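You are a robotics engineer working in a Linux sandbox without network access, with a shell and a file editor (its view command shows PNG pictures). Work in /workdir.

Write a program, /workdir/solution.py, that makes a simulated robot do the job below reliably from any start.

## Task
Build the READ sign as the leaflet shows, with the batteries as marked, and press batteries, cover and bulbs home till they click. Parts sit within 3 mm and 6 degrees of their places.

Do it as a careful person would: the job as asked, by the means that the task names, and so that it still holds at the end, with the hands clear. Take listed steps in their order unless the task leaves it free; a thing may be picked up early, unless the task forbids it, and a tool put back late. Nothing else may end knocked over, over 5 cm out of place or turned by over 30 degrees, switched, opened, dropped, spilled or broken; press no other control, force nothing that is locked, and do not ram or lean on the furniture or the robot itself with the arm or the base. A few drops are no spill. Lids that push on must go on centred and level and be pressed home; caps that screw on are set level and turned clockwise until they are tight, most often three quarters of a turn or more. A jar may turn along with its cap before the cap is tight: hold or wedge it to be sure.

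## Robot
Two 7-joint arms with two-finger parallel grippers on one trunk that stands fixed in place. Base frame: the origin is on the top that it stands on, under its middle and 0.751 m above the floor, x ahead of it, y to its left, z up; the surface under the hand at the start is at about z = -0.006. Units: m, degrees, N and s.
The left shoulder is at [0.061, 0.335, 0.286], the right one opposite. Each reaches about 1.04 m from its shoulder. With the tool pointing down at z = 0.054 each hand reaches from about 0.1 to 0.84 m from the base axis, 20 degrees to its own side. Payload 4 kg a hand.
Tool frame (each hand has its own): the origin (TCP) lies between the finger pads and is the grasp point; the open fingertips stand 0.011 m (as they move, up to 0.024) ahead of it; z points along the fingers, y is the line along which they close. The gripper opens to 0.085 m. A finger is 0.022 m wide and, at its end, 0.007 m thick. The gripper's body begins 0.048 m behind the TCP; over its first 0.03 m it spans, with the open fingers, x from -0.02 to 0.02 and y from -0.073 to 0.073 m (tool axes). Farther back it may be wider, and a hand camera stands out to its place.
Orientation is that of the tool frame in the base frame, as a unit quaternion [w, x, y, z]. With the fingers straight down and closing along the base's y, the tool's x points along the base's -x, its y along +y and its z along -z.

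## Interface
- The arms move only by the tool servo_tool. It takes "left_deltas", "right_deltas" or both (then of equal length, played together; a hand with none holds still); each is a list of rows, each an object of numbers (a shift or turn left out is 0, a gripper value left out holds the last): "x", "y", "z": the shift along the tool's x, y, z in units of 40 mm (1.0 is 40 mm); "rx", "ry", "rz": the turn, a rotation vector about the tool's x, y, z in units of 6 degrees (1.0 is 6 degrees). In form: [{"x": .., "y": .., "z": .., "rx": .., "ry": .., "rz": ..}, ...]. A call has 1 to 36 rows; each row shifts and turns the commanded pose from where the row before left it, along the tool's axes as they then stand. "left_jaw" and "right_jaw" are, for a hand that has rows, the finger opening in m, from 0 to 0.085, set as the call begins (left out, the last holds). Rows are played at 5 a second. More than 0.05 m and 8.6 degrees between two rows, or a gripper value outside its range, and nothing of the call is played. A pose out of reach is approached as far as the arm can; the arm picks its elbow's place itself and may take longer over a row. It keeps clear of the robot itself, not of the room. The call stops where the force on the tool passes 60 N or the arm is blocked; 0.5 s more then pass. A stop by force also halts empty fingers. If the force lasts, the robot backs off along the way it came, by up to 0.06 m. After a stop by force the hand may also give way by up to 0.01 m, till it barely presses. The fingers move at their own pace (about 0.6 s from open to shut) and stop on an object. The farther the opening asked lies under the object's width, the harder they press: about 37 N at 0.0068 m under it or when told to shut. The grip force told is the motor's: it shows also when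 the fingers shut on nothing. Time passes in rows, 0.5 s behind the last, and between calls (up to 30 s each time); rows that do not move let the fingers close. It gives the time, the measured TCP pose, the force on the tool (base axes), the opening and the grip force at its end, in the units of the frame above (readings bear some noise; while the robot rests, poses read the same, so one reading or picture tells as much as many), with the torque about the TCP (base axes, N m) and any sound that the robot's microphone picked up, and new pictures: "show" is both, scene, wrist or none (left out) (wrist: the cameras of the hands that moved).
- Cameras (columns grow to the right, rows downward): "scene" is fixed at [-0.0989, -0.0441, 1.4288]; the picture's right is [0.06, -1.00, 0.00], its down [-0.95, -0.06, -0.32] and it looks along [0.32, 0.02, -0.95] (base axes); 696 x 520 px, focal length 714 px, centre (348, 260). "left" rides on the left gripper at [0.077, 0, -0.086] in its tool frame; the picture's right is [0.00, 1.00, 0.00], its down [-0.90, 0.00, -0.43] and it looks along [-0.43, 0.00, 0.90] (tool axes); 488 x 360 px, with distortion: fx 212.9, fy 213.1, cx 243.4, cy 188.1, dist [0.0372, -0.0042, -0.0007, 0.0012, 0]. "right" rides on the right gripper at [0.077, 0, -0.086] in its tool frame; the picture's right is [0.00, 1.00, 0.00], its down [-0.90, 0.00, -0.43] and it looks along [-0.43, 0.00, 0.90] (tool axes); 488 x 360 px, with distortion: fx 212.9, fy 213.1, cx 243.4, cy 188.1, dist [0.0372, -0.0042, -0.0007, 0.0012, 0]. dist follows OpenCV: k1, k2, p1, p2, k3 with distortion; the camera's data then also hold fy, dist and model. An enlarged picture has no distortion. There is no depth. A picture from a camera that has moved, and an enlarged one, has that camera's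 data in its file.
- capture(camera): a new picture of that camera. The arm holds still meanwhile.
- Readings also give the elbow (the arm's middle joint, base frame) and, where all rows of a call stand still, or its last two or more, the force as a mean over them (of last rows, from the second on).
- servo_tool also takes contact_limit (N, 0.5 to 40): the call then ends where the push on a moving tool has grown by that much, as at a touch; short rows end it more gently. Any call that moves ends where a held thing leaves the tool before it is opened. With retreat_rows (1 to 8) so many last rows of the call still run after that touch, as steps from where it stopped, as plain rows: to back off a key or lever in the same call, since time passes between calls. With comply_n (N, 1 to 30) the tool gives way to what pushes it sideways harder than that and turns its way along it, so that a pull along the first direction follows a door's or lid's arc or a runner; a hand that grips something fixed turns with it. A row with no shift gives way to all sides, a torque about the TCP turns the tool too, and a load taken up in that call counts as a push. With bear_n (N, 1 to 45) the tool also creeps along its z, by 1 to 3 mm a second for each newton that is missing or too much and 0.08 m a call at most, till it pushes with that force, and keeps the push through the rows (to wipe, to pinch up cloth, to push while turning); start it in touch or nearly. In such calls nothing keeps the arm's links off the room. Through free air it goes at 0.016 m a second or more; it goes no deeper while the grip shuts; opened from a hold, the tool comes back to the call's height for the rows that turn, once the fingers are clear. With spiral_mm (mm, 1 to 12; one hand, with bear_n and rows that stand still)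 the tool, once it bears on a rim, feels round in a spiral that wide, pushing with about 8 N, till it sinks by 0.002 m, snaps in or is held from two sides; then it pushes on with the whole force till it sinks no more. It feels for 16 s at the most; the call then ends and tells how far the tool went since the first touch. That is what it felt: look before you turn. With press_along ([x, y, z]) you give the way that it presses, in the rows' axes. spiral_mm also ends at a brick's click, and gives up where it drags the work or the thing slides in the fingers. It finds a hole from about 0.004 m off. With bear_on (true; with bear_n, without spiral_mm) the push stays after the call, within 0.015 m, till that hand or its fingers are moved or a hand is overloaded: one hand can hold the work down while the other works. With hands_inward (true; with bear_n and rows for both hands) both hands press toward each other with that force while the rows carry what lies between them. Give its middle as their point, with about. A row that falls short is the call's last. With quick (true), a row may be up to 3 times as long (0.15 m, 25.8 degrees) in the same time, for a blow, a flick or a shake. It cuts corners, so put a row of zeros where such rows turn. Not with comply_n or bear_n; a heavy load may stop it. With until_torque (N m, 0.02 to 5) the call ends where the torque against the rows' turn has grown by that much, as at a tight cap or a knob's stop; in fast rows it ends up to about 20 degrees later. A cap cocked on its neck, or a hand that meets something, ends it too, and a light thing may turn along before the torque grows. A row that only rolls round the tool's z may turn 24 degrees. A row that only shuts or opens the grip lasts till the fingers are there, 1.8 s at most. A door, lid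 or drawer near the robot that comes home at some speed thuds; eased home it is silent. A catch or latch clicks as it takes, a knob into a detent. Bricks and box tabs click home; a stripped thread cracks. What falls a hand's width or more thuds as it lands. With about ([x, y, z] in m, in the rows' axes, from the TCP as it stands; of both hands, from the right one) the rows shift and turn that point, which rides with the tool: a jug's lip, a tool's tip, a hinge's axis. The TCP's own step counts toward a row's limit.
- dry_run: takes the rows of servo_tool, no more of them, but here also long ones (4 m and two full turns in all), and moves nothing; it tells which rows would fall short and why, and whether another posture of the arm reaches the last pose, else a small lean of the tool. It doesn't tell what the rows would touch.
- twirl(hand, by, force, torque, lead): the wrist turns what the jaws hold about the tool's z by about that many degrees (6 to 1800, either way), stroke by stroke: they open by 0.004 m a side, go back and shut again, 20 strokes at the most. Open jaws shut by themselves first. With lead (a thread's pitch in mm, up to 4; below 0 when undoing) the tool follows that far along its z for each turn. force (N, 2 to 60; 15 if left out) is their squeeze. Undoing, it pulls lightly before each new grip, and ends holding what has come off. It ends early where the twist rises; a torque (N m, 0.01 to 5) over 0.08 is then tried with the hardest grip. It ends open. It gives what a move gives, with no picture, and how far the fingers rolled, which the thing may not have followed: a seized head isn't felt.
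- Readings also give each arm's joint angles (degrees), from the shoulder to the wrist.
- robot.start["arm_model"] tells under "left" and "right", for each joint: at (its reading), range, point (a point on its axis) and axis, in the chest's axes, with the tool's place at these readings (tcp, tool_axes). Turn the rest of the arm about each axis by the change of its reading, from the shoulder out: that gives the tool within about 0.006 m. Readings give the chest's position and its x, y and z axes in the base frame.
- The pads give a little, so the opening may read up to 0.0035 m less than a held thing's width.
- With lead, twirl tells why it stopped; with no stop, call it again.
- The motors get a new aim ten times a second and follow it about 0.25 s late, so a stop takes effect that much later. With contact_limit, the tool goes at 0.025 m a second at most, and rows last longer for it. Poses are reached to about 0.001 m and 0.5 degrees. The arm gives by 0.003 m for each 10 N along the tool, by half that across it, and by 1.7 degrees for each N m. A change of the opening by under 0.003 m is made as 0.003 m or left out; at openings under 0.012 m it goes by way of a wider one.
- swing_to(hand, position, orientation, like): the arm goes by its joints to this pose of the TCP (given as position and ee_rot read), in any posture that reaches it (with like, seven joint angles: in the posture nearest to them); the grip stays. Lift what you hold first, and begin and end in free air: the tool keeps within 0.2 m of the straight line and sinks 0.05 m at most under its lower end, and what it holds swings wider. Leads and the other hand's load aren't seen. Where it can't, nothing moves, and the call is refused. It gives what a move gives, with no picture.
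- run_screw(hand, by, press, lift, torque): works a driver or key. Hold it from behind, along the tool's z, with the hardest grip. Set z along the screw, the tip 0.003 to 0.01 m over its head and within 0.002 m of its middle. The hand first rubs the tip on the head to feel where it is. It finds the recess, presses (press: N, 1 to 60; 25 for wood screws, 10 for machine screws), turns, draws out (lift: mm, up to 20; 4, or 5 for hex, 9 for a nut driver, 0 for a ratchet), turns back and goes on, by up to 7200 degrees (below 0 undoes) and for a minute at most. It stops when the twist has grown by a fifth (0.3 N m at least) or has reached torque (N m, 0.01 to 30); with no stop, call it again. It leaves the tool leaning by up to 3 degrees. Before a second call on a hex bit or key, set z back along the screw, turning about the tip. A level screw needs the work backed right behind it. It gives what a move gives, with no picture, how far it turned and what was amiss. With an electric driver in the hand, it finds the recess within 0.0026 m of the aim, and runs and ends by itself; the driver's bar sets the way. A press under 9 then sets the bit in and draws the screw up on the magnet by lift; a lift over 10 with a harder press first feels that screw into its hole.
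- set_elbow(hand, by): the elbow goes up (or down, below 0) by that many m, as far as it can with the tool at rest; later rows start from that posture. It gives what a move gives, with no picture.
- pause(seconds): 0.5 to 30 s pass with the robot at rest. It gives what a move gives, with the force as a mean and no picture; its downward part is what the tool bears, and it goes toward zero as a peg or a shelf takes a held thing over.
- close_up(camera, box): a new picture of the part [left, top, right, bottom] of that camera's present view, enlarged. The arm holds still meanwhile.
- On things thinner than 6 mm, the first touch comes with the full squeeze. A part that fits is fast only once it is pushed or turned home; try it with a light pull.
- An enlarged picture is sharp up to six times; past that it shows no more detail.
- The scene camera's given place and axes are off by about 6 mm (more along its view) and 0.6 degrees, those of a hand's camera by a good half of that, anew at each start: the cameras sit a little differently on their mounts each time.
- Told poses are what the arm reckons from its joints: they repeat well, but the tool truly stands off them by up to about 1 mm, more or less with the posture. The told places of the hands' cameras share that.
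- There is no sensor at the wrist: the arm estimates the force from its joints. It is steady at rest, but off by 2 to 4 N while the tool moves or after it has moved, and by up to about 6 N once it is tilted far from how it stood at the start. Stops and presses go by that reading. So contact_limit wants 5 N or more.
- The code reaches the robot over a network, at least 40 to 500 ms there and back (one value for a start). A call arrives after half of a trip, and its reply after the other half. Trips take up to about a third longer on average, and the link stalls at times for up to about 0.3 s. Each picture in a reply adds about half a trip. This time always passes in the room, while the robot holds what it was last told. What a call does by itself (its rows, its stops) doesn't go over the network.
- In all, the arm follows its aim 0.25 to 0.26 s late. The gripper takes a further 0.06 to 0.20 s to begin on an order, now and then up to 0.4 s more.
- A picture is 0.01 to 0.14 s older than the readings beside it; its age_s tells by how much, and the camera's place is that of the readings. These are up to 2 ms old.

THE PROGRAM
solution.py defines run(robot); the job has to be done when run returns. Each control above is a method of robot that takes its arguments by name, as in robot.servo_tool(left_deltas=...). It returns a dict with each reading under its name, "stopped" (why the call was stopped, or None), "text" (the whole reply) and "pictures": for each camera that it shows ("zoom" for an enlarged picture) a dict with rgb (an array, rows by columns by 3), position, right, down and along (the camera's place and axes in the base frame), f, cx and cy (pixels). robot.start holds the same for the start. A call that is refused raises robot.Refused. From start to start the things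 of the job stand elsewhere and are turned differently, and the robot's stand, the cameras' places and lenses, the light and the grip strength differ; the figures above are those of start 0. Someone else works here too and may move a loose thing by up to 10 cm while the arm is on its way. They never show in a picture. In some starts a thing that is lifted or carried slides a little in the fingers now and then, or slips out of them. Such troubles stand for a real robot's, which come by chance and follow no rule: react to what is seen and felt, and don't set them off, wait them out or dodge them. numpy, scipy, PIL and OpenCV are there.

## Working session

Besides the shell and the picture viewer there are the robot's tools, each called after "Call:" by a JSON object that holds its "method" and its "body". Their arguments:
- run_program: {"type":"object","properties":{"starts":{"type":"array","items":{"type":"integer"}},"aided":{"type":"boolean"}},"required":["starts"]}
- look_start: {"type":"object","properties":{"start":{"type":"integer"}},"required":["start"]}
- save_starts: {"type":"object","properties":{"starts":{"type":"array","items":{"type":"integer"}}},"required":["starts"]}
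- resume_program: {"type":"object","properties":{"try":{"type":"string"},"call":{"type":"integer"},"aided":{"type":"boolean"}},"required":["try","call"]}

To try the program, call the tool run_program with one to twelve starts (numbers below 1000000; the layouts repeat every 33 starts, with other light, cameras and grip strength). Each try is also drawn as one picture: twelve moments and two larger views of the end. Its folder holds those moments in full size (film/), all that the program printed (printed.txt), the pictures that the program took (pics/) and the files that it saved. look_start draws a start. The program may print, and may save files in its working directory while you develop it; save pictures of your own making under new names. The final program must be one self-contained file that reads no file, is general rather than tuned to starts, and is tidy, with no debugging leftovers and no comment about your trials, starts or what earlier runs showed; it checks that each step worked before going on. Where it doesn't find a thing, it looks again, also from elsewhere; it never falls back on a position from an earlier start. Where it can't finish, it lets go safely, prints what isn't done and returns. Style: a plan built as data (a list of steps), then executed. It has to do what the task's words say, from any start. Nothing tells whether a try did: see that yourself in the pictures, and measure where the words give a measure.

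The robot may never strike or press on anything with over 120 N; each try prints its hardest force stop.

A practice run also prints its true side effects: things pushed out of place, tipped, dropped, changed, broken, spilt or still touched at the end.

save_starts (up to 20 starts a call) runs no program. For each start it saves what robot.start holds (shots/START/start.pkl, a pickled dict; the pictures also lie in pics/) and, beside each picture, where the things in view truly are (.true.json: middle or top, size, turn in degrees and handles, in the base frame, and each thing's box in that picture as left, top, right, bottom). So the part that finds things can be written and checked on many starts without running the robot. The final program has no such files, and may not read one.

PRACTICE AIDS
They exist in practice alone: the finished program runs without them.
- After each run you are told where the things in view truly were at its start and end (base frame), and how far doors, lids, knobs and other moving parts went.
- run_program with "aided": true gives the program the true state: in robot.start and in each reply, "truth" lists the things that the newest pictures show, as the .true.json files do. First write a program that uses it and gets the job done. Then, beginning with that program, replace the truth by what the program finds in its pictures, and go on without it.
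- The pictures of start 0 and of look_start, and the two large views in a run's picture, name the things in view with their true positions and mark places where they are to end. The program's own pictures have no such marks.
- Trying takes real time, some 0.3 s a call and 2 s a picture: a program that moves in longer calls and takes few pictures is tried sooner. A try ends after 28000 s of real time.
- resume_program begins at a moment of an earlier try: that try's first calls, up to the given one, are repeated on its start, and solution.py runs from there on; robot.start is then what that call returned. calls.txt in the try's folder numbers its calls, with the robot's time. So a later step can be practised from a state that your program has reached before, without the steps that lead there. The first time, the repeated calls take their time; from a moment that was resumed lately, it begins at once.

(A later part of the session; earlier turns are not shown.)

```bash
cd /workdir; dev/lg 97 | head -150
```

```text
 #1 servo l t1 [389.7 63.5 300. ] F[-1.4, 0.1, -0.3] w85.3 
 #2 servo r t3 [ 389.9 -423.9 300.8] F[1.2, 0.7, 0.3] w85.3 
 #3 swing r t15 [ 270.5 -560.3 300.2] [-36 1 11 106 0 72 78] off11 w85.3 
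 #4 swing l t18 [325.1 -18.1 324.1] [ 46 18 -1 81 -7 81 103] off1 w85.3 
 #6 swing l t20 [ 356.8 -107.6 199.3] [ 53 38 1 72 -7 74 130] off1 w85.3 
 #8 swing l t23 [ 273.9 -107.2 210.3] [76 25 2 94 19 56 95] off2 w85.3 
 #10 swing l t33 [ 209.2 -139.7 187.9] [ 82 36 1 79 15 73 -85] off0 w85.3 
 #12 swing l t36 [ 311.2 -108. 209.7] [ 50 38 -1 71 -13 81 -48] off1 w85.3 
 #14 swing l t40 [229. -33.4 183. ] [ 12 17 -58 130 43 17 -109] off4 w85.3 
 #16 swing r t44 [ 357. -107.8 199.9] [ 3 25 -40 102 12 64 131] off0 w85.3 
 #18 swing l t50 [250. 263.1 241.3] [-10 -19 -35 132 1 55 -15] off1 w85.3 
 #19 swing l t55 [270.1 559.7 300.1] [-44 1 3 106 0 71 78] off3 w85.3 
 #20 swing r t59 [ 274.6 -108.6 211.5] [ 56 1 -5 128 23 44 102] off5 w85.3 
 #22 swing r t61 [318.1 -37.7 196.6] [ 60 29 0 93 15 75 113] off0 w85.3 
 #24 swing r t69 [ 310.6 -106.5 211. ] [ 33 20 1 102 -10 72 -27] off0 w85.3 
 #26 swing r t76 [ 357.8 -186.9 180.9] [ 35 21 44 120 -43 65 -144] off1 w85.3 
work_on seat0
 survey .
 #28 swing r t80 [ 196. -594.6 248.5] [ -29 12 71 119 -36 75 -150] off0 w85.3 
 #31 swing r t85 [ 252.6 -319.2 267.6] [ 19 -22 -2 132 13 61 -118] off3 w85.3 
 #34 swing r t87 [ 257.2 -174.4 267.3] [ 53 -6 -3 122 16 64 -154] off3 w85.3 
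 #37 swing r t96 [ 210.6 -159.8 248.6] [ 79 -20 -1 139 30 51 -6] off3 w85.3 
 #40 swing r t102 [ 270.2 -560.4 300.5] [ 39 6 96 107 -6 72 89] off2 w85.3 
 #41 swing l t107 [216.3 -14.1 249. ] [ 52 23 -46 103 41 77 154] off0 w85.3 
 #44 swing l t111 [271.6 259.9 266.2] [ 10 -20 0 131 -6 54 83] off0 w85.3 
 #47 swing l t115 [275.9 404.3 266.2] [-35 -13 2 127 -15 61 136] off3 w85.3 
 #50 swing l t118 [383.3 474.1 265.7] [-26 19 -1 92 -1 83 114] off1 w85.3 
 #53 swing l t119 [379. 329.4 265.6] [ -7 14 -1 100 -6 79 97] off1 w85.3 
 #56 swing l t121 [373.8 185.6 266. ] [ 14 14 0 99 -11 76 77] off0 w85.3 
 #59 swing r t125 [368.1 -87. 266.9] [ 56 21 40 94 -25 81 79] off1 w85.3 
 #62 swing r t127 [ 363.6 -231.9 267.2] [ 47 15 49 103 -19 80 96] off4 w85.3 
 #65 swing r t129 [ 358.8 -376.1 266.9] [ 26 16 51 103 -14 82 118] off1 w85.3 
 #68 swing r t131 [ 353.8 -520.9 266.7] [ -5 21 38 93 -10 84 135] off2 w85.3 
 #71 swing r t134 [ 349.3 -664.7 267.1] [-46 31 0 73 4 90 135] off0 w85.3 
 review S0 . -> None 0s
 discover S1 . -> None <cover [ 438.8 -247.8 7.5] z[171 167]> <letter R [ 264.1 -453.6 45.3] z[ 91 178]> <letter D [ 267.3 -353.3 47.7] z[ 90 178]> <letter E [ 367.7 -456.9 45.5] z[ 89 178]> <letter A [ 372.5 -356.9 46.2] z[ 91 180]> <pink bulb [223.8 253.3 9.7] z[ 81 176]> <pink bulb [190.6 46.6 3. ] z[ 98 -178]> <yellow bulb [194.1 134.5 2.9] z[ 86 -112]> <yellow bulb [394. 209.5 8.7] z[89 64]> <teal bulb [481.8 125.7 9.2] z[ 84 -89]> <teal bulb [346.1 264.4 26. ] z[ 9 178]> <purple bulb [429.9 299.1 10.3] z[ 76 104]> <purple bulb [466.3 211.2 10. ] z[78 90]> <battery [ 429.6 -141.7 4.7] z[ 91 151]> <battery [392.9 103. 5.7] z[ 91 -107]> 75s
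 inspect <battery [ 429.6 -141.7 4.7] z[ 91 151]>
 #74 swing r t167 [ 336.5 -393.8 204.4] [ 2 16 -1 113 17 68 89] off0 w85.3 
 #75 swing r t170 [ 433.4 -122.4 140.6] [47 37 -1 96 30 66 55] off1 w85.3 
 #78 swing r t176 [ 402.8 -150.3 139.7] [ 7 18 0 135 -76 26 -30] off0 w85.3 
 #81 swing r t180 [ 413.8 -174. 202.7] [ 19 20 0 102 -7 61 14] off0 w85.3 
 track_sign S2 . -> True 0s sign [0.7 0.1 0. ] 0.03
 measure S3 <battery [ 429.6 -141.5 5.3] z[ 89 151]> . -> True 1s
 review S4 . -> None 0s
 move S5 <battery [ 429.6 -141.5 5.3] z[ 89 151]> . . -> <right lean 0/0 w14+12 tip[ 3.5 0. -0. ] c6.3> 1s
 pick <right lean 0/0 w14+12 tip[ 3.5 0. -0. ] c6.3>
 #84 swing l t186 [269.5 560.5 300. ] [-41 1 6 106 0 71 78] off6 w85.3 
 #85 servo r t188 [ 414. -173.5 202.6] F[-1.3, 1.4, -0.4] w26.3 {'right_jaw': 0.026} 
 #86 swing r t193 [ 428.9 -141.8 91.3] [ 5 35 -31 109 26 42 100] off0 w26.3 
 review S6 . -> None 0s
 #89 servo r t196 [ 429.9 -141.6 41.8] F[-0.3, 0.7, 0.9] w26.3 
 #90 servo r t197 [ 429.7 -141.4 26.2] F[-0.7, -0.2, 1.0] w26.3 
 #91 servo r t198 [ 429.7 -141.4 26.4] F[-0.6, -0.1, 1.8] w13.7 {'right_jaw': 0.0} 
 #92 servo r t200 [ 429.5 -142.3 42. ] F[-0.1, 0.3, -1.4] w13.7 
 #93 servo r t202 [ 429.9 -141.8 91.9] F[-0.6, 1.0, -0.4] w13.7 
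 insert <right lean 0/0 w14+12 tip[ 3.5 0. -0. ] c6.3>
 goal_for S7 <right lean 0/0 w14+12 tip[ 3.5 0. -0. ] c6.3> . . 0.0033 -> . 0s
 #94 swing r t208 [ 388. -110.7 93.4] [ 35 33 1 106 0 48 -2] off0 w13.7 
 #95 swing r t214 [345.6 -78.4 95.1] [ 65 30 34 117 -26 40 -106] off0 w13.7 
 #96 servo r t216 [345.4 -79.1 74.2] F[0.0, 1.3, 1.0] w13.7 
 #97 swing l t224 [349.5 30.2 222.1] [ 14 15 -1 126 -65 46 -59] off1 w85.3 
 #100 swing l t230 [429.9 183.9 176.3] [ 2 21 7 117 -46 52 -42] off0 w85.3 
 #101 swing l t233 [ 73.4 216.3 167.6] [ 65 32 -16 122 2 76 -23] off0 w85.3 
 #102 swing l t237 [ 197.2 -108.1 190.6] [ 88 47 -24 91 60 93 15] off0 w85.3 
 #105 swing l t242 [ 95.7 59.2 218.9] [ 83 37 -27 97 24 98 0] off0 w85.3 
 #106 swing l t244 [114.3 226.4 245. ] [ 46 8 -30 122 6 84 9] off0 w85.3 
 #107 swing l t249 [270.2 560.5 299.8] [-35 1 12 106 0 72 78] off12 w85.3 
 fit_held S8 battery <fit [55 52 58]/[60 55 66]> in tool [-0.2 -0.1 0.3] [0. 0. 0.1] sign 0.98 [-0. 0.1] -0.04 1s
 goal_for S9 <right lean 0/0 w14+12 tip[ 3. -0.1 -0. ] c6.3> . . 0.0033 -> . 0s
 #110 servo r t251 [345.4 -78.9 74.4] F[-0.1, 1.4, 1.0] w13.7 
 lower <right lean 0/0 w14+12 tip[ 3. -0.1 -0. ] c6.3>
 #111 servo r t254 [345.5 -78.4 59.7] F[-0.3, 1.6, 1.4] w13.7 TOUCH
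 #112 servo r t255 [345.5 -78.4 59.7] F[-0.1, 1.4, 1.4] w13.7 
 lower -> 0.0046 0s
 #113 servo r t257 [345.7 -78.8 54.7] F[-1.4, -1.1, 11.1] w13.7 {'bear_n': 14} {'heard': 'snap'}
 let_go <right lean 0/0 w14+12 tip[ 3. -0.1 -0. ] c6.3>
 #114 servo r t259 [345.7 -78.8 54.7] F[0.4, 0.7, 1.7] w19.4 {'right_jaw': 0.019} 
 #115 servo r t260 [345.1 -79.1 80.9] F[0.3, 0.2, -0.8] w19.4 
work_on seat1
 inspect <battery [392.9 103. 5.7] z[ 91 -107]>
 #116 swing l t269 [397.6 122.5 140.9] [ 12 19 1 132 -69 29 -70] off1 w85.3 
 #119 swing r t277 [ 288.9 -439.8 245.4] [-21 -1 10 120 -5 63 34] off0 w19.4 
 #120 swing r t280 [ 270.2 -559.9 299.7] [-28 1 19 106 0 72 78] off19 w19.4 
 #121 swing l t285 [365.6 94.2 139.4] [ 57 33 -1 104 31 63 15] off1 w85.3 
 #124 swing l t288 [382.8 109.3 141.7] [33 34 0 93 -1 69 -1] off0 w85.3 
 track_sign S10 . -> True 0s sign [-0.8 0.3 0. ] 0.09
 measure S11 <battery [393.5 103.4 5.5] z[ 90 -107]> . -> True 1s
 review S12 . -> None 0s
 move S13 <battery [393.5 103.4 5.5] z[ 90 -107]> . . -> <right lean 0/0 w14+8 tip[3.5 0. 0. ] c7.0> 1s
 pick <right lean 0/0 w14+8 tip[3.5 0. 0. ] c7.0>
 #127 swing l t292 [354.4 222.4 181. ] [ 18 19 1 109 -2 64 14] off2 w85.3 
 #128 swing l t296 [269.6 560.1 300.3] [-42 1 5 106 0 72 78] off5 w85.3 
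 #129 servo r t297 [ 270.2 -559.9 299.7] F[-0.3, 0.9, -0.5] w22.3 {'right_jaw': 0.022} 
 #130 swing r t300 [ 402.3 -227.8 230.5] [ 22 12 4 107 3 61 31] off3 w22.3 
 #131 swing r t303 [393.1 103.7 91.8] [51 44 -1 82 1 53 18] off1 w22.3 
 review S14 . -> None 0s
 #134 servo r t305 [393.1 103.4 41.2] F[0.3, 0.5, 1.3] w22.3 
 #135 servo r t307 [393.2 103.9 26.8] F[-0.2, 1.3, 1.4] w22.3 
 #136 servo r t308 [393.1 103.8 26.6] F[-0.5, 1.2, 1.8] w14.0 {'right_jaw': 0.0} 
 #137 servo r t310 [393.1 103.5 41.6] F[-0.6, 1.4, -0.6] w14.0 
 #138 servo r t312 [393.4 103.4 92.4] F[0.1, 0.9, -0.5] w14.0 
 insert <right lean 0/0 w14+8 tip[3.5 0. 0. ] c7.0>
 goal_for S15 <right lean 0/0 w14+8 tip[3.5 0. 0. ] c7.0> . . 0.0033 -> . 0s
 #139 swing r t315 [ 343. -142.7 94.7] [ 31 24 -1 123 0 32 54] off1 w14.0 
 #140 servo r t317 [ 342.9 -142.3 74.2] F[0.7, 1.2, 1.8] w14.0 
 #141 swing l t324 [184.6 30.2 277. ] [ 70 24 -29 97 32 94 34] off0 w85.3 
 #142 swing l t326 [ 229. -147.5 221.8] [ 76 37 -30 93 61 80 49] off0 w85.3 
 #145 swing l t332 [ 43.1 98. 248.3] [ 69 18 -25 105 1 86 -34] off0 w85.3 
 #146 swing l t337 [286.4 31.6 204.4] [ 3 32 0 139 -81 66 -108] off0 w85.3 
 #147 swing l t338 [406.4 31.2 129.3] [ 3 49 0 117 -78 68 -113] off0 w85.3 
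 #150 swing l t349 [269.8 559.8 299.8] [-45 1 2 106 0 72 78] off2 w85.3 
 fit_held S16 battery <fit [58 49 50]/[60 51 60]> in tool [ 0.3 -0.2 0.5] [0. 0.1 0. ] sign 0.99 [ 0.4 -0.3] -0.05 1s
 goal_for S17 <right lean 0/0 w14+8 tip[3.1 0.3 0.2] c7.0> . . 0.0033 -> . 0s
 #153 servo r t351 [ 343.4 -142.6 75. ] F[0.3, 1.4, 1.4] w14.0 
 lower <right lean 0/0 w14+8 tip[3.1 0.3 0.2] c7.0>
 #154 servo r t354 [ 343.2 -142.7 59.3] F[0.2, 1.9, 0.7] w14.0 TOUCH
 #155 servo r t355 [ 343.2 -142.7 59.3] F[0.2, 1.8, 0.4] w14.0 
 lower -> 0.0043 0s
 #156 servo r t357 [ 343.4 -142.2 54.4] F[-1.4, 0.2, 10.3] w14.0 {'bear_n': 14} {'heard': 'snap'}
 let_go <right lean 0/0 w14+8 tip[3.1 0.3 0.2] c7.0>
 #157 servo r t358 [ 343.4 -142.3 54.3] F[0.2, 1.7, 0.9] w19.1 {'right_jaw': 0.019} 
 #158 servo r t360 [ 343.5 -142.5 80.5] F[-2.1, 1.0, -0.5] w19.1 
work_on seat2
 inspect <cover [ 438.8 -247.8 7.5] z[171 167]>
 #159 swing r t362 [ 442.7 -230. 144. ] [ 36 30 0 109 36 56 59] off0 w19.1 
 #162 swing r t368 [ 412.2 -255.8 142. ] [-12 19 1 132 -60 36 -26] off1 w19.1 
 #165 swing r t372 [ 423. -279.9 205.4] [ 3 18 0 104 -4 62 28] off0 w19.1 
 track_sign S18 . -> True 0s sign [0.7 0.1 0. ] -0.06
 measure S19 <cover [ 439.2 -247.7 8.4] z[0 2]> . -> True 11s
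 review S20 . -> None 0s
 move S21 <cover [ 439.2 -247.7 8.4] z[0 2]> . . -> <right lean 0/0 w29+12 tip[ 0. -0. -5.] c2.7> 0s
 pick <right lean 0/0 w29+12 tip[ 0. -0. -5.] c2.7>
 #168 servo r t385 [ 423. -279.4 205.3] F[0.1, 1.6, -0.3] w41.0 {'right_jaw': 0.041} 
 #169 swing r t390 [ 380.4 -255.5 155.4] [ 29 17 25 119 -15 48 -56] off3 w41.0 
 #170 swing r t392 [ 439.7 -247.8 91.9] [ 35 31 32 115 -26 40 -79] off1 w41.0 
PRINT Setback with the cover: the cover is no longer where it was
 #172 servo r t396 [ 439.2 -248.1 162.4] F[0.3, -0.1, -1.6] w41.0 
 #173 swing r t404 [ 270. -560.2 300.2] [-34 1 13 106 0 72 78] off13 w41.0 
work_on seat2
 inspect <cover [ 439.2 -247.7 8.4] z[0 2]>
 #174 swing r t408 [ 416.3 -246.6 144.3] [ 37 20 0 129 55 39 37] off0 w41.0 
 #177 swing r t411 [ 415.8 -249.5 144.1] [ 24 23 -1 113 21 50 27] off0 w41.0 
 #178 swing r t416 [ 412.4 -256.6 143.4] [-13 18 0 132 -59 36 -27] off0 w41.0 
 #181 swing r t420 [ 423.8 -279.2 206.3] [ 3 18 0 104 -4 62 27] off0 w41.0 
 track_sign S22 . -> True 0s sign [-0.3 -0.2 0. ] 0.03
 measure S23 <cover [ 438.9 -247.6 8.4] z[ 0 15]> . -> True 10s
 review S24 . -> None 0s
 move S25 <cover [ 438.9 -247.6 8.4] z[ 0 15]> . . -> <right lean 0/0 w29+12 tip[-0. 0. -5.] c2.7> 0s
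 pick <right lean 0/0 w29+12 tip[-0. 0. -5.] c2.7>
 #184 servo r t431 [ 423.6 -279.1 206.1] F[-0.7, 0.7, 0.4] w41.0 {'right_jaw': 0.041} 
```

```bash
cd /workdir; dev/lg 97 | sed -n 150,260p | cut -c1-190; echo ......; dev/lg 97 | grep -n "sign \|PRINT" | cut -c1-200 | sed -n 1,200p | awk '{print}' | sed -e 's/<fit[^>]*>//' | cut -c1-150
```

```text
 #184 servo r t431 [ 423.6 -279.1 206.1] F[-0.7, 0.7, 0.4] w41.0 {'right_jaw': 0.041} 
 #185 swing r t433 [ 380. -255.5 155.6] [ 9 16 -2 119 0 45 59] off2 w41.0 
 #186 swing r t434 [ 439. -247.7 92. ] [ 10 28 -1 114 1 36 73] off1 w41.0 
 review S26 . -> None 0s
 #189 servo r t437 [ 439.2 -247.5 42.5] F[-0.6, 0.9, 1.9] w41.0 
 #190 servo r t439 [ 439. -247.7 26.8] F[-0.8, 1.1, 0.9] w41.0 
 #191 servo r t440 [ 438.9 -247.7 26.9] F[-0.9, 1.1, 0.9] w0.0 {'right_jaw': 0.0} 
 #192 servo r t441 [ 438.9 -247.7 26.8] F[-0.8, 1.1, 0.9] w40.7 {'right_jaw': 0.041} 
PRINT Setback with the cover: the fingers missed it
 #193 servo r t443 [ 438.7 -247.8 57.4] F[-0.7, 1.1, -0.8] w40.7 
 #194 swing r t445 [ 396.3 -326.5 153. ] [ -1 16 -3 119 1 43 70] off0 w40.7 
 #195 swing r t448 [ 270.2 -560.3 300.3] [-40 1 7 106 0 72 78] off7 w40.7 
work_on seat2
 inspect <cover [ 438.9 -247.6 8.4] z[ 0 15]>
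 #196 swing r t452 [ 416.5 -246.3 144.1] [ 37 20 -1 129 55 39 36] off1 w40.7 
 #199 swing r t454 [ 415.3 -248.9 143.7] [ 24 24 -2 113 21 51 26] off0 w40.7 
 #200 swing r t459 [ 412.7 -255.8 143.1] [-12 19 1 132 -59 36 -27] off1 w40.7 
 #203 swing r t463 [ 423.2 -279.3 206. ] [ 3 18 -1 104 -4 62 28] off1 w40.7 
 track_sign S27 . -> True 0s sign [0. 0. 0.] 0.01
 measure S28 <cover [ 455.6 -171.7 8.4] z[0 0]> . -> True 11s
 review S29 . -> None 0s
 move S30 <cover [ 455.6 -171.7 8.4] z[0 0]> . . -> <right lean 9/9 w29+19 tip[ 0. 0.9 -4.9] c10.3> 1s
 pick <right lean 9/9 w29+19 tip[ 0. 0.9 -4.9] c10.3>
 #206 servo r t476 [ 423. -279.3 206. ] F[-0.3, 1.9, -1.1] w47.9 {'right_jaw': 0.0478} 
 #207 swing r t478 [ 438. -232.1 148.3] [ 6 23 -1 110 -10 47 51] off1 w47.9 
 #208 swing r t480 [ 452.3 -183.1 90.9] [ 14 29 0 115 -17 31 75] off0 w47.9 
 review S31 . -> None 0s
 #211 servo r t483 [ 454.9 -175.2 42.3] F[-0.4, 1.4, 0.0] w47.9 
 #212 servo r t485 [ 454.8 -174.1 26.8] F[-0.7, 1.3, 1.4] w47.9 
 #213 servo r t487 [ 454.9 -174.1 26.9] F[-0.4, 1.2, 1.4] w28.8 {'right_jaw': 0.0} 
 #214 servo r t488 [ 454.5 -174.8 41.6] F[-0.2, 1.6, -0.3] w28.8 
 #215 servo r t490 [ 452.1 -183. 91.3] F[-0.6, 0.6, -1.3] w28.8 
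 insert <right lean 9/9 w29+19 tip[ 0. 0.9 -4.9] c10.3>
 goal_for S32 <right lean 9/9 w29+19 tip[ 0. 0.9 -4.9] c10.3> . . 0.0024 -> . 0s
 #216 servo r t494 [ 448.8 -196.6 169.7] F[-0.4, 0.6, 0.8] w28.8 
 #217 swing r t503 [ 370.9 -130.1 113.3] [ 36 26 2 112 3 45 -87] off1 w28.8 
 #218 swing r t507 [ 344.7 -107.2 95.1] [ 43 29 0 113 10 44 -143] off0 w28.8 
 #219 servo r t509 [ 344.6 -107.5 75.2] F[-0.4, 2.0, 0.9] w28.8 
 #220 swing l t515 [349.9 37.2 186.3] [ 5 28 0 133 -83 56 -26] off0 w85.3 
 #223 swing l t520 [394.3 191. 191.3] [ -3 2 -22 141 -47 6 -22] off5 w85.3 
 #224 swing l t523 [ 46.2 79.1 175.3] [ 46 7 -20 133 -27 47 -25] off0 w85.3 
 #225 swing l t528 [ 231.3 -111.1 215.7] [ 74 34 -31 101 61 77 45] off0 w85.3 
 #228 swing l t531 [186. 56.7 236.1] [ 67 25 -32 105 33 87 28] off0 w85.3 
 #229 swing l t533 [195.5 224.3 257.3] [ 39 3 -24 120 14 81 33] off5 w85.3 
 #230 swing l t538 [270.3 560.6 300. ] [-29 1 19 106 0 72 78] off19 w85.3 
 fit_held S33 cover <fit [48 67 58]/[61 86 92]> in tool [-0.9 0. -0.7] [-0.6 -0.3 0.3] sign 0.98 [-0.2 0.1] 0.03 1s
 goal_for S34 <right lean 9/10 w29+19 tip[-0.2 1.7 -5.2] c10.3> . . 0.0024 -> . 0s
 #233 servo r t540 [ 343.8 -108.1 75.1] F[-0.2, 2.7, 0.4] w28.4 
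 lower <right lean 9/10 w29+19 tip[-0.2 1.7 -5.2] c10.3>
 #234 servo r t543 [ 344.5 -107.8 55.8] F[0.1, 1.4, 1.8] w28.4 TOUCH
 #235 servo r t544 [ 344.5 -107.8 55.8] F[0.1, 1.4, 1.6] w28.4 
 lower -> 0.0011 0s
 #236 servo r t546 [ 344.6 -107.7 55.5] F[-1.9, -0.4, 13.4] w28.4 {'bear_n': 14} 
 #237 servo r t548 [ 344.1 -108.2 54.6] F[-2.6, -0.9, 24.6] w28.4 {'bear_n': 24} {'heard': 'snap'}
 let_go <right lean 9/10 w29+19 tip[-0.2 1.7 -5.2] c10.3>
 #238 servo r t549 [ 344.1 -108.2 54.6] F[0.4, 1.7, 0.6] w34.6 {'right_jaw': 0.034} 
 #239 servo r t552 [ 343.6 -105.1 84.6] F[0.1, 1.4, 0.2] w34.6 
work_on seat3
 inspect <letter R [ 264.1 -453.6 45.3] z[ 91 178]>
 #240 swing r t556 [ 333.8 -175.3 138.5] [ 30 25 -12 113 18 57 -79] off0 w34.6 
 #241 swing r t565 [ 302.5 -385.9 158.2] [ -6 23 -48 138 54 65 96] off0 w34.6 
 #244 swing r t568 [ 199.1 -425.6 164.2] [-40 24 -23 122 13 71 64] off0 w34.6 
 #245 swing r t571 [ 206.4 -464.9 170.2] [-77 15 3 131 -26 62 34] off3 w34.6 
 #248 swing r t574 [ 259.6 -485. 181.7] [-31 16 -1 116 7 65 55] off1 w34.6 
 track_sign S35 . -> False 0s
 measure S36 <letter R [ 262.9 -453.4 45.4] z[ 89 178]> . -> True 1s
 review S37 . -> None 0s
 move S38 <letter R [ 262.9 -453.4 45.4] z[ 89 178]> . . -> <right lean 9/10 w18+12 tip[-3.8 19.2 0. ] c1.0> 0s
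 pick <right lean 9/10 w18+12 tip[-3.8 19.2 0. ] c1.0>
 #251 servo r t577 [ 259.3 -485.1 181.6] F[-1.1, 1.7, -0.6] w30.2 {'right_jaw': 0.03} 
 #252 swing r t583 [ 262.9 -462.5 153.1] [-41 10 1 130 -10 46 -40] off1 w30.2 
 review S39 . -> None 0s
 #255 servo r t586 [ 262.5 -453.7 104.8] F[-0.7, 0.9, 2.2] w30.2 
 #256 servo r t588 [ 262.7 -454. 89.1] F[0.4, -0.2, 1.9] w30.2 
 #257 servo r t589 [ 262.6 -453.9 89.1] F[0.3, -0.2, 2.5] w18.0 {'right_jaw': 0.0} 
 #258 servo r t591 [ 262.8 -453.9 104.3] F[0.1, 0.9, 0.7] w18.0 
 #259 servo r t593 [ 262.5 -462.7 152.9] F[-1.2, 0.8, 0.0] w18.0 
 insert <right lean 9/10 w18+12 tip[-3.8 19.2 0. ] c1.0>
 goal_for S40 <right lean 9/10 w18+12 tip[-3.8 19.2 0. ] c1.0> . . 0.0028 -> . 0s
 #260 swing r t596 [ 341.4 -344.6 271.1] [-20 0 -8 113 -8 68 -77] off10 w17.6 
 #261 swing r t601 [297.6 10.4 144.6] [ 50 21 0 114 -9 36 -135] off0 w17.6 
 #262 servo r t602 [297.9 10.6 125.4] F[-0.4, 0.8, 1.5] w17.6 
 #263 swing l t606 [316.2 140.6 102.3] [ -7 45 -1 120 -49 62 102] off1 w85.3 
 #266 swing l t609 [196.2 141. 178.2] [-10 26 -2 141 -48 61 104] off0 w85.3 
 #267 swing l t612 [112.1 86.9 210.6] [ 26 1 -54 125 5 53 60] off5 w85.3 
 #268 swing l t616 [186.8 39.6 213.1] [ 61 19 -57 135 65 70 43] off1 w85.3 
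 #271 swing l t619 [152.9 169.8 270. ] [ 55 11 -54 121 28 88 37] off1 w85.3 
 #272 swing l t624 [269.7 560.3 299.9] [-37 1 11 106 0 71 78] off11 w85.3 
 fit_held S41 letter R <fit [ 98 111 154]/[ 99 120 165]> in tool [-0.1 -0.4 0.5] [ 0. -0.1 -0.2] sign 0.97 [-0.2 0.2] 0.00 1s
 goal_for S42 <right lean 9/9 w18+12 tip[-3.8 19.9 0.2] c1.0> . . 0.0028 -> . 0s
 #275 servo r t626 [298.3 10.5 126.5] F[-0.4, 0.7, 1.6] w17.6 
 lower <right lean 9/9 w18+12 tip[-3.8 19.9 0.2] c1.0>
 #276 servo r t630 [297.8 11.3 105.1] F[-0.8, 1.1, 4.6] w17.6 
 lower -> -0.0004 0s
 #277 servo r t632 [297.9 11.3 105. ] F[-1.3, 0.4, 6.9] w17.6 {'bear_n': 8} 
 let_go <right lean 9/9 w18+12 tip[-3.8 19.9 0.2] c1.0>
 #278 servo r t633 [297.7 11.2 105. ] F[-0.3, 1.9, 1.9] w22.3 {'right_jaw': 0.023} 
 #279 servo r t636 [297.8 3.1 152. ] F[-0.4, 1.3, 0.0] w22.3 
work_on seat3
 inspect <letter R [298. 11.7 60.8] z[ 89 178]>
 #280 swing r t648 [ 270.8 -559.9 300.1] [-38 1 9 106 0 72 78] off9 w22.3 
 #281 swing l t651 [337.7 55.6 184. ] [-12 19 -53 124 1 26 141] off2 w85.3 
 #284 swing l t657 [301.7 -7.4 198. ] [67 36 -2 83 20 84 45] off2 w85.3 
 #287 swing l t660 [314.9 67.4 185.7] [ 31 25 0 102 -18 68 36] off0 w85.3 
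 track_sign S43 . -> True 0s sign [-0.6 -0.3 0. ] 0.01
 measure S44 <letter R [297. 11.4 61.5] z[ 89 178]> . -> True 1s
 review S45 . -> None 0s
work_on seat4
 inspect <letter E [ 367.7 -456.9 45.5] z[ 89 178]>
 #290 swing r t665 [ 371.4 -438.2 183.4] [ 6 10 -3 133 50 42 72] off3 w22.3 
 #293 swing r t670 [ 288.4 -536.3 112.4] [-74 39 -1 112 -33 66 122] off1 w22.3 
......
42: track_sign S2 . -> True 0s sign [0.7 0.1 0. ] 0.03
68: fit_held S8 battery  in tool [-0.2 -0.1 0.3] [0. 0. 0.1] sign 0.98 [-0. 0.1] -0.04 1s
86: track_sign S10 . -> True 0s sign [-0.8 0.3 0. ] 0.09
112: fit_held S16 battery  in tool [ 0.3 -0.2 0.5] [0. 0.1 0. ] sign 0.99 [ 0.4 -0.3] -0.05 1s
128: track_sign S18 . -> True 0s sign [0.7 0.1 0. ] -0.06
136:PRINT Setback with the cover: the cover is no longer where it was
145: track_sign S22 . -> True 0s sign [-0.3 -0.2 0. ] 0.03
158:PRINT Setback with the cover: the fingers missed it
168: track_sign S27 . -> True 0s sign [0. 0. 0.] 0.01
195: fit_held S33 cover  in tool [-0.9 0. -0.7] [-0.6 -0.3 0.3] sign 0.98 [-0.2 0.1] 0.03 1s
214: track_sign S35 . -> False 0s
238: fit_held S41 letter R  in tool [-0.1 -0.4 0.5] [ 0. -0.1 -0.2] sign 0.97 [-0.2 0.2] 0.00 1s
254: track_sign S43 . -> True 0s sign [-0.6 -0.3 0. ] 0.01
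262: track_sign S46 . -> True 0s sign [ 0.9 -0.4 0. ] -0.11
287: fit_held S52 letter E  in tool [ 0.4 -0.2 0.4] [-0. 0.1 -0.1] sign 1.00 [-0.3 0.5] 0.12 1s
303: track_sign S54 . -> True 0s sign [0. 0.1 0. ] -0.01
313: track_sign S57 . -> True 0s sign [ 0.3 -0.6 0. ] -0.01
338: fit_held S63 letter A  in tool [-0.2 0. -0.5] [-0. -0.1 -0.1] sign 0.99 [-0.1 0.6] 0.00 1s
355: track_sign S65 . -> True 0s sign [ 0. -0. 0.] 0.00
363: track_sign S68 . -> True 0s sign [-0.6 -0.3 0. ] 0.01
387: fit_held S74 letter D  in tool [0.3 0.2 0.3] [-0.4 0.3 0. ] sign 1.00 [0.4 0.4] -0.02 1s
403: track_sign S76 . -> True 0s sign [-0.2 0.3 0. ] 0.03
413: track_sign S79 . -> True 0s sign [-0.2 -0.4 0. ] -0.02
448: track_sign S86 . -> True 0s sign [-0.3 0.1 0. ] -0.03
470: fit_held S92 pink bulb  in tool [-0.6 -0.2 0.5] [-0.5 0.6 0.3] sign 0.98 [0.5 0.2] 0.01 1s
488: track_sign S94 . -> False 0s
495:PRINT Setback with the pink bulb: no clear way for the left arm
503: track_sign S99 . -> False 0s
510:PRINT Setback with the pink bulb: no clear way for the left arm
518: track_sign S104 . -> False 0s
543: fit_held S110 pink bulb  in tool [ 1.2 -0.3 1. ] [ 0.1 -0.9 -0.7] sign 0.88 [ 0.2 -0.3] 0.04 1s
564: track_sign S112 . -> True 0s sign [-0.5 0.5 0. ] 0.01
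587: fit_held S118 yellow bulb  in tool [0.3 0. 0.8] [ 0.1 0.3 -0.1] sign 0.97 [ 0.6 -0.5] -0.08 1s
605: track_sign S120 . -> True 0s sign [-0.1 0.2 0. ] 0.24
628: fit_held S126 yellow bulb  in tool [ 0.7 -0.4 0.4] [ 0.5 0.3 -0.5] sign 0.98 [ 0.4 -0.2] -0.20 1s
647: track_sign S128 . -> False 0s
671: fit_held S134 teal bulb  in tool [ 0.7 -0.6 0.9] [ 0. -1. -0.2] sign 0.97 [-0.3 -0.1] -0.09 1s
689: track_sign S136 . -> False 0s
711: fit_held S142 teal bulb  in tool [-0.1 0.1 0.5] [ 0.3 13.5 -0. ] sign 0.91 [ 0.1 -0.1] 0.03 1s
717: fit_held S144 teal bulb  in tool [-0.2 0.1 -0.2] [-0.1 -0.1 0.1] sign 0.96 [0.1 0.1] 0.01 1s
736: track_sign S146 . -> False 0s
759: fit_held S152 purple bulb  in tool [ 0.4 -0. 1. ] [-0.2 0.4 0.1] sign 0.88 [-3.4 1.8] -1.38 1s
765: fit_held S154 purple bulb  in tool [-0.3 -0.1 0.1] [-0.1 0.4 0. ] sign 0.96 [-0.2 0.1] 0.07 1s
784: track_sign S156 . -> False 0s
807: fit_held S162 purple bulb  in tool [1.5 0.1 0.6] [-0.2 -1.8 -0.5] sign 0.86 [-1.5 2.4] -0.92 1s
814: fit_held S164 purple bulb  in tool [-0.4 -0.1 0. ] [-0. 0.4 0.2] sign 0.97 [-0.2 -0. ] 0.01 1s
832: track_sign S166 . -> True 0s sign [-6.2 2. 0. ] -1.86
842: track_sign S170 . -> True 0s sign [0.7 0.4 0. ] -0.05
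846:PRINT Setback with the letter E: the letter E or something near it has moved
858: track_sign S176 . -> True 0s sign [-0.1 -0.1 0. ] 0.10
867: track_sign S180 . -> True 0s sign [ 0.2 -0.1 0. ] 0.04
877: track_sign S184 . -> True 0s sign [-0.3 -0.5 0. ] 0.04
882:PRINT The sign is built.
```

```bash
cd /workdir; ls runs/031_start97; ls runs/031_start97/film; cat src/90_builder.py
```

```text
calls.txt
film
film.png
log.txt
pics
printed.txt
snaps.pkl
solution.py
truths.pkl
00_0s.png
01_55s.png
02_115s.png
03_197s.png
04_285s.png
05_459s.png
06_647s.png
07_1008s.png
08_1183s.png
09_1387s.png
10_1712s.png
11_1943s.png
# ---------------------------------------------------------------- doing the job

class Builder:
    """Works through the plan, one seat at a time, and recovers from setbacks."""
    TOUCH = 7
    HOVER = 0.009  # the height over a seat's rim at which a part is lined up
    TRIES = 16  # for each seat

    def __init__(self, rig):
        self.rig, self.lookout = rig, Lookout(rig)
        self.bench = self.lookout.bench
        self.planner = Planner(rig, self.bench)
        self.carrying = None  # the move of the part in the fingers

    def open_steps(self):
        """The seats that are yet to be filled, step by step."""
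        filled = [part.seat for part in self.bench.parts]
        return [seats for step in PLAN if (seats := [seat for seat in step if seat not in filled])]

    def follow_plan(self):
        """Work on the first open step till there is none; tells whether it came to that."""
        tries = {seat: 0 for step in PLAN for seat in step}
        while steps := self.open_steps():
            seat = min(steps[0], key=lambda seat: tries[seat] // 4)
            tries[seat] += 1
            if tries[seat] > self.TRIES:
                return False
            try:
                self.empty_hands()
                self.work_on(seat)
            except Setback as setback:
                print(f"Setback with the {seat.kind.name}: {setback}")
                self.stand_back()
        return True

    def build(self):
        """Follow the plan, and then check once more on the parts that no click holds."""
        if self.follow_plan():
            for part in self.bench.parts:
                if not part.is_fast:
                    part.seat = None
            self.follow_plan()
        self.finish()

    def work_on(self, seat):
        """Do the next thing toward having a part fast in this seat."""
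        bench, kind = self.bench, seat.kind
        self.lookout.search(kind)
        part = self.part_for(seat)
        self.lookout.inspect(part)
        height, clicks = bench.height_in(seat, part), self.rig.clicks
        is_home = height < 0.002 and (not kind.clicks or part.presses >= 2)
        if not is_home:
            if np.isfinite(height) and part.presses < 2:
                self.press(part, seat)
            elif move := self.planner.move_into(part, seat):
                self.pick(move)
                clicks = self.rig.clicks
                self.insert(move)
            else:
                return self.make_way(part, seat)
        if is_home or kind.clicks and self.rig.clicks > clicks:
            part.seat, part.pose = seat, bench.home(seat)

    def part_for(self, seat):
        """The part that is in a seat already, or else the handiest of its kind that is in none."""
        bench = self.bench
        others = [other for step in PLAN for other in step if other.kind is seat.kind and other is not seat]
        parts = [part for part in bench.parts if part.kind is seat.kind and part.is_loose
                 and all(np.isinf(bench.height_in(other, part)) for other in others)]
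        if not parts:
            raise Setback("it is nowhere to be seen")
        return min(parts, key=lambda part: (bench.height_in(seat, part),
                                            gap(part.pose, bench.home(seat))[0] + 0.02 * len(part.tried_grips)))

    def make_way(self, part, seat):
        """Lay a part where it is easier to take, or clear away what hinders it, or drag it into the open."""
        planner = self.planner
        move = planner.move_halfway(part, seat)
        suspects = [] if move else planner.obstacles(part, seat) + [part]
        for suspect in suspects:
            if suspect is not part:
                self.lookout.inspect(suspect)
            if move := planner.move_aside(suspect):
                break
        if move:
            self.pick(move)
            self.lay_down(move)
        else:
            self.drag(min(suspects, key=lambda suspect: len(suspect.tried_grips)))

    # Carrying.

    def pick(self, move):
        rig, part, hand, grip = self.rig, move.part, move.hand, move.grip
        _, raised, *_, start = way_out(grip.tool)
        part.tried_grips.append(grip.tool)
        rig.park(OTHER[hand], self.bench.solids())
        rig.hold(hand, jaw=grip.opening)
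        rig.go(hand, start, self.bench.solids())
        self.lookout.confirm(hand, part)
        if rig.glide(hand, raised, 0.005, contact_limit=self.TOUCH):
            rig.glide(hand, grip.tool, 0.003, contact_limit=self.TOUCH)
        if gap(rig.tool(hand), grip.tool)[0] > 0.0025:
            raise Setback("the fingers met something on their way down")
        rig.hold(hand, 2, jaw=0)
        if rig.jaw(hand) < grip.width / 2:
            rig.hold(hand, jaw=grip.opening)
            raise Setback("the fingers missed it")
        part.pose, part.is_carried, self.carrying = None, True, move
        rig.load[hand] = moved_balls(inverse(grip.in_part), part.kind.balls)
        for target in (raised, start):
            rig.glide(hand, target, 0.005)
            self.check_grip()

    def check_grip(self):
        rig, move = self.rig, self.carrying
        if rig.state["stopped"]:
            rig.hold(move.hand, 2)
        if rig.jaw(move.hand) < 0.006:
            move.part.lose(place_of(rig.tool(move.hand) @ inverse(move.grip.in_part)))
            self.carrying, rig.load[move.hand] = None, NO_LOAD
            raise Setback(f"the {move.part.kind.name} slipped out of the fingers")

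    def lower(self, move):
        """Lower the held part till it touches; tells how far above its goal it is then."""
        rig, hand, level = self.rig, move.hand, (move.goal @ move.grip.in_part)[2, 3]
        rig.glide(hand, shifted(rig.aim[hand], (level - rig.tool(hand)[2, 3] - 0.002) * Z), 0.0015,
                  contact_limit=self.TOUCH - 1)
        self.check_grip()
        return rig.tool(hand)[2, 3] - level

    def let_go(self, move):
        rig, part, hand = self.rig, move.part, move.hand
        part.pose, part.is_carried, part.presses = rig.tool(hand) @ inverse(move.grip.in_part), False, 0
        self.carrying, rig.load[hand] = None, NO_LOAD
        rig.hold(hand, 2, jaw=max(move.grip.width, rig.jaw(hand)) + RELEASE)
        rig.withdraw(hand, self.bench.solids())

    def lay_down(self, move):
        self.rig.go(move.hand, shifted(move.goal @ move.grip.in_part, ABOVE * Z), self.bench.solids())
        self.lower(move)
        self.let_go(move)

    # Fitting.

    def line_up(self, move):
        """Bring the held part to hover right above its seat, by what the cameras see of both."""
        rig, hand, kind = self.rig, move.hand, move.part.kind
        for looks in range(4):
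            goal = self.planner.goal_for(move, *self.planner.seat_goals(move.seat), 0.4 * kind.engaged)
            if goal is None:
                raise Setback("it does not go into its seat the way that it is held")
            move.goal = goal
            hover = shifted(goal @ move.grip.in_part, (kind.entry + self.HOVER) * Z)
            distance, angle = gap(rig.tool(hand), hover)
            if distance > 0.015 or angle > 15:
                rig.withdraw(hand, self.bench.solids())
                rig.go(hand, shifted(goal @ move.grip.in_part, ABOVE * Z), self.bench.solids())
            rig.glide(hand, hover, 0.003, contact_limit=2 * self.TOUCH)
            self.check_grip()
            if looks and distance < 0.004 and angle < 4:
                return
            self.lookout.locate_held(move)
            rig.load[hand] = moved_balls(inverse(move.grip.in_part), kind.balls)
        raise Setback("it does not keep still in the fingers")

    def insert(self, move):
        rig, hand, kind, clicks = self.rig, move.hand, move.part.kind, self.rig.clicks
        for attempt in range(3):
            self.line_up(move)
            height = self.lower(move)
            if height > kind.engaged and attempt:
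                before = rig.tool(hand)[2, 3]
                rig.bear(hand, 6, 2, spiral_mm=2)
                height += rig.tool(hand)[2, 3] - before
            if height < kind.engaged or rig.clicks > clicks:
                break
        else:
            raise Setback("it does not find its way into the seat")
        if rig.clicks == clicks:
            rig.press_home(hand, (14, 24, 33, 33) if kind.clicks else (8,))
        self.let_go(move)

    def touch(self, hand, tool):
        """Set the shut fingertips down on something."""
        self.rig.park(OTHER[hand], self.bench.solids())
        self.rig.hold(hand, jaw=0)
        self.rig.go(hand, shifted(tool, ABOVE * Z), self.bench.solids())
        self.rig.glide(hand, shifted(tool, -0.002 * Z), 0.002, contact_limit=self.TOUCH - 1)

    def lift_off(self, hand):
        self.rig.glide(hand, shifted(self.rig.tool(hand), ABOVE * Z), 0.008)

    def press(self, part, seat):
        """Press a part home with the fingertips, harder and harder till it clicks."""
        rig, clicks = self.rig, self.rig.clicks
        part.pose = self.bench.home(seat)
        hand, tool = self.planner.press(part)
        self.touch(hand, tool)
        rig.press_home(hand, (20, 33, 45, 45, 45) if part.kind.clicks else (15,))
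        if part.kind.clicks and rig.clicks == clicks:
            rig.glide(hand, shifted(rig.tool(hand), -0.018 * Z), 0.001)
        part.presses += 1
        self.lift_off(hand)

    def drag(self, part):
        hand, tool, shift = self.planner.drag(part)
        part.tried_grips.append(tool)
        self.touch(hand, tool)
        self.rig.bear(hand, 5, 12, shift)
        part.pose = shifted(part.pose, shift / 2)
        self.lift_off(hand)

    # Getting out of trouble.

    def empty_hands(self):
        """Lay down what is still in the fingers."""
        if move := self.carrying:
            rig, planner = self.rig, self.planner
            rig.hold(move.hand, 2)
            self.check_grip()
            goal = planner.goal_for(move, *planner.spare_goals(move.part, place_of(rig.tool(move.hand))))
            move.goal = move.grip.tool @ inverse(move.grip.in_part) if goal is None else goal
            self.lay_down(move)

    def stand_back(self):
        """Bring both hands out into the open, and the empty ones out of the way."""
        for hand in HANDS + HANDS[:1]:
            with suppress(Setback):
                self.rig.withdraw(hand, self.bench.solids())
                if not len(self.rig.load[hand]):
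                    self.rig.park(hand, self.bench.solids())

    def finish(self):
        """Let go of everything, if need be right below the hand, and stand back."""
        with suppress(Setback):
            self.empty_hands()
        if move := self.carrying:
            with suppress(Setback):
                self.lower(move)
                self.let_go(move)
        self.stand_back()


def run(robot):
    try:
        builder = Builder(Rig(robot))
    except Setback as setback:
        print(f"Nothing is done: {setback}")
        return
    builder.build()
    missing = [seat.kind.name for step in builder.open_steps() for seat in step]
    print("Not done: " + ", ".join(missing) if missing else "The sign is built.")
```

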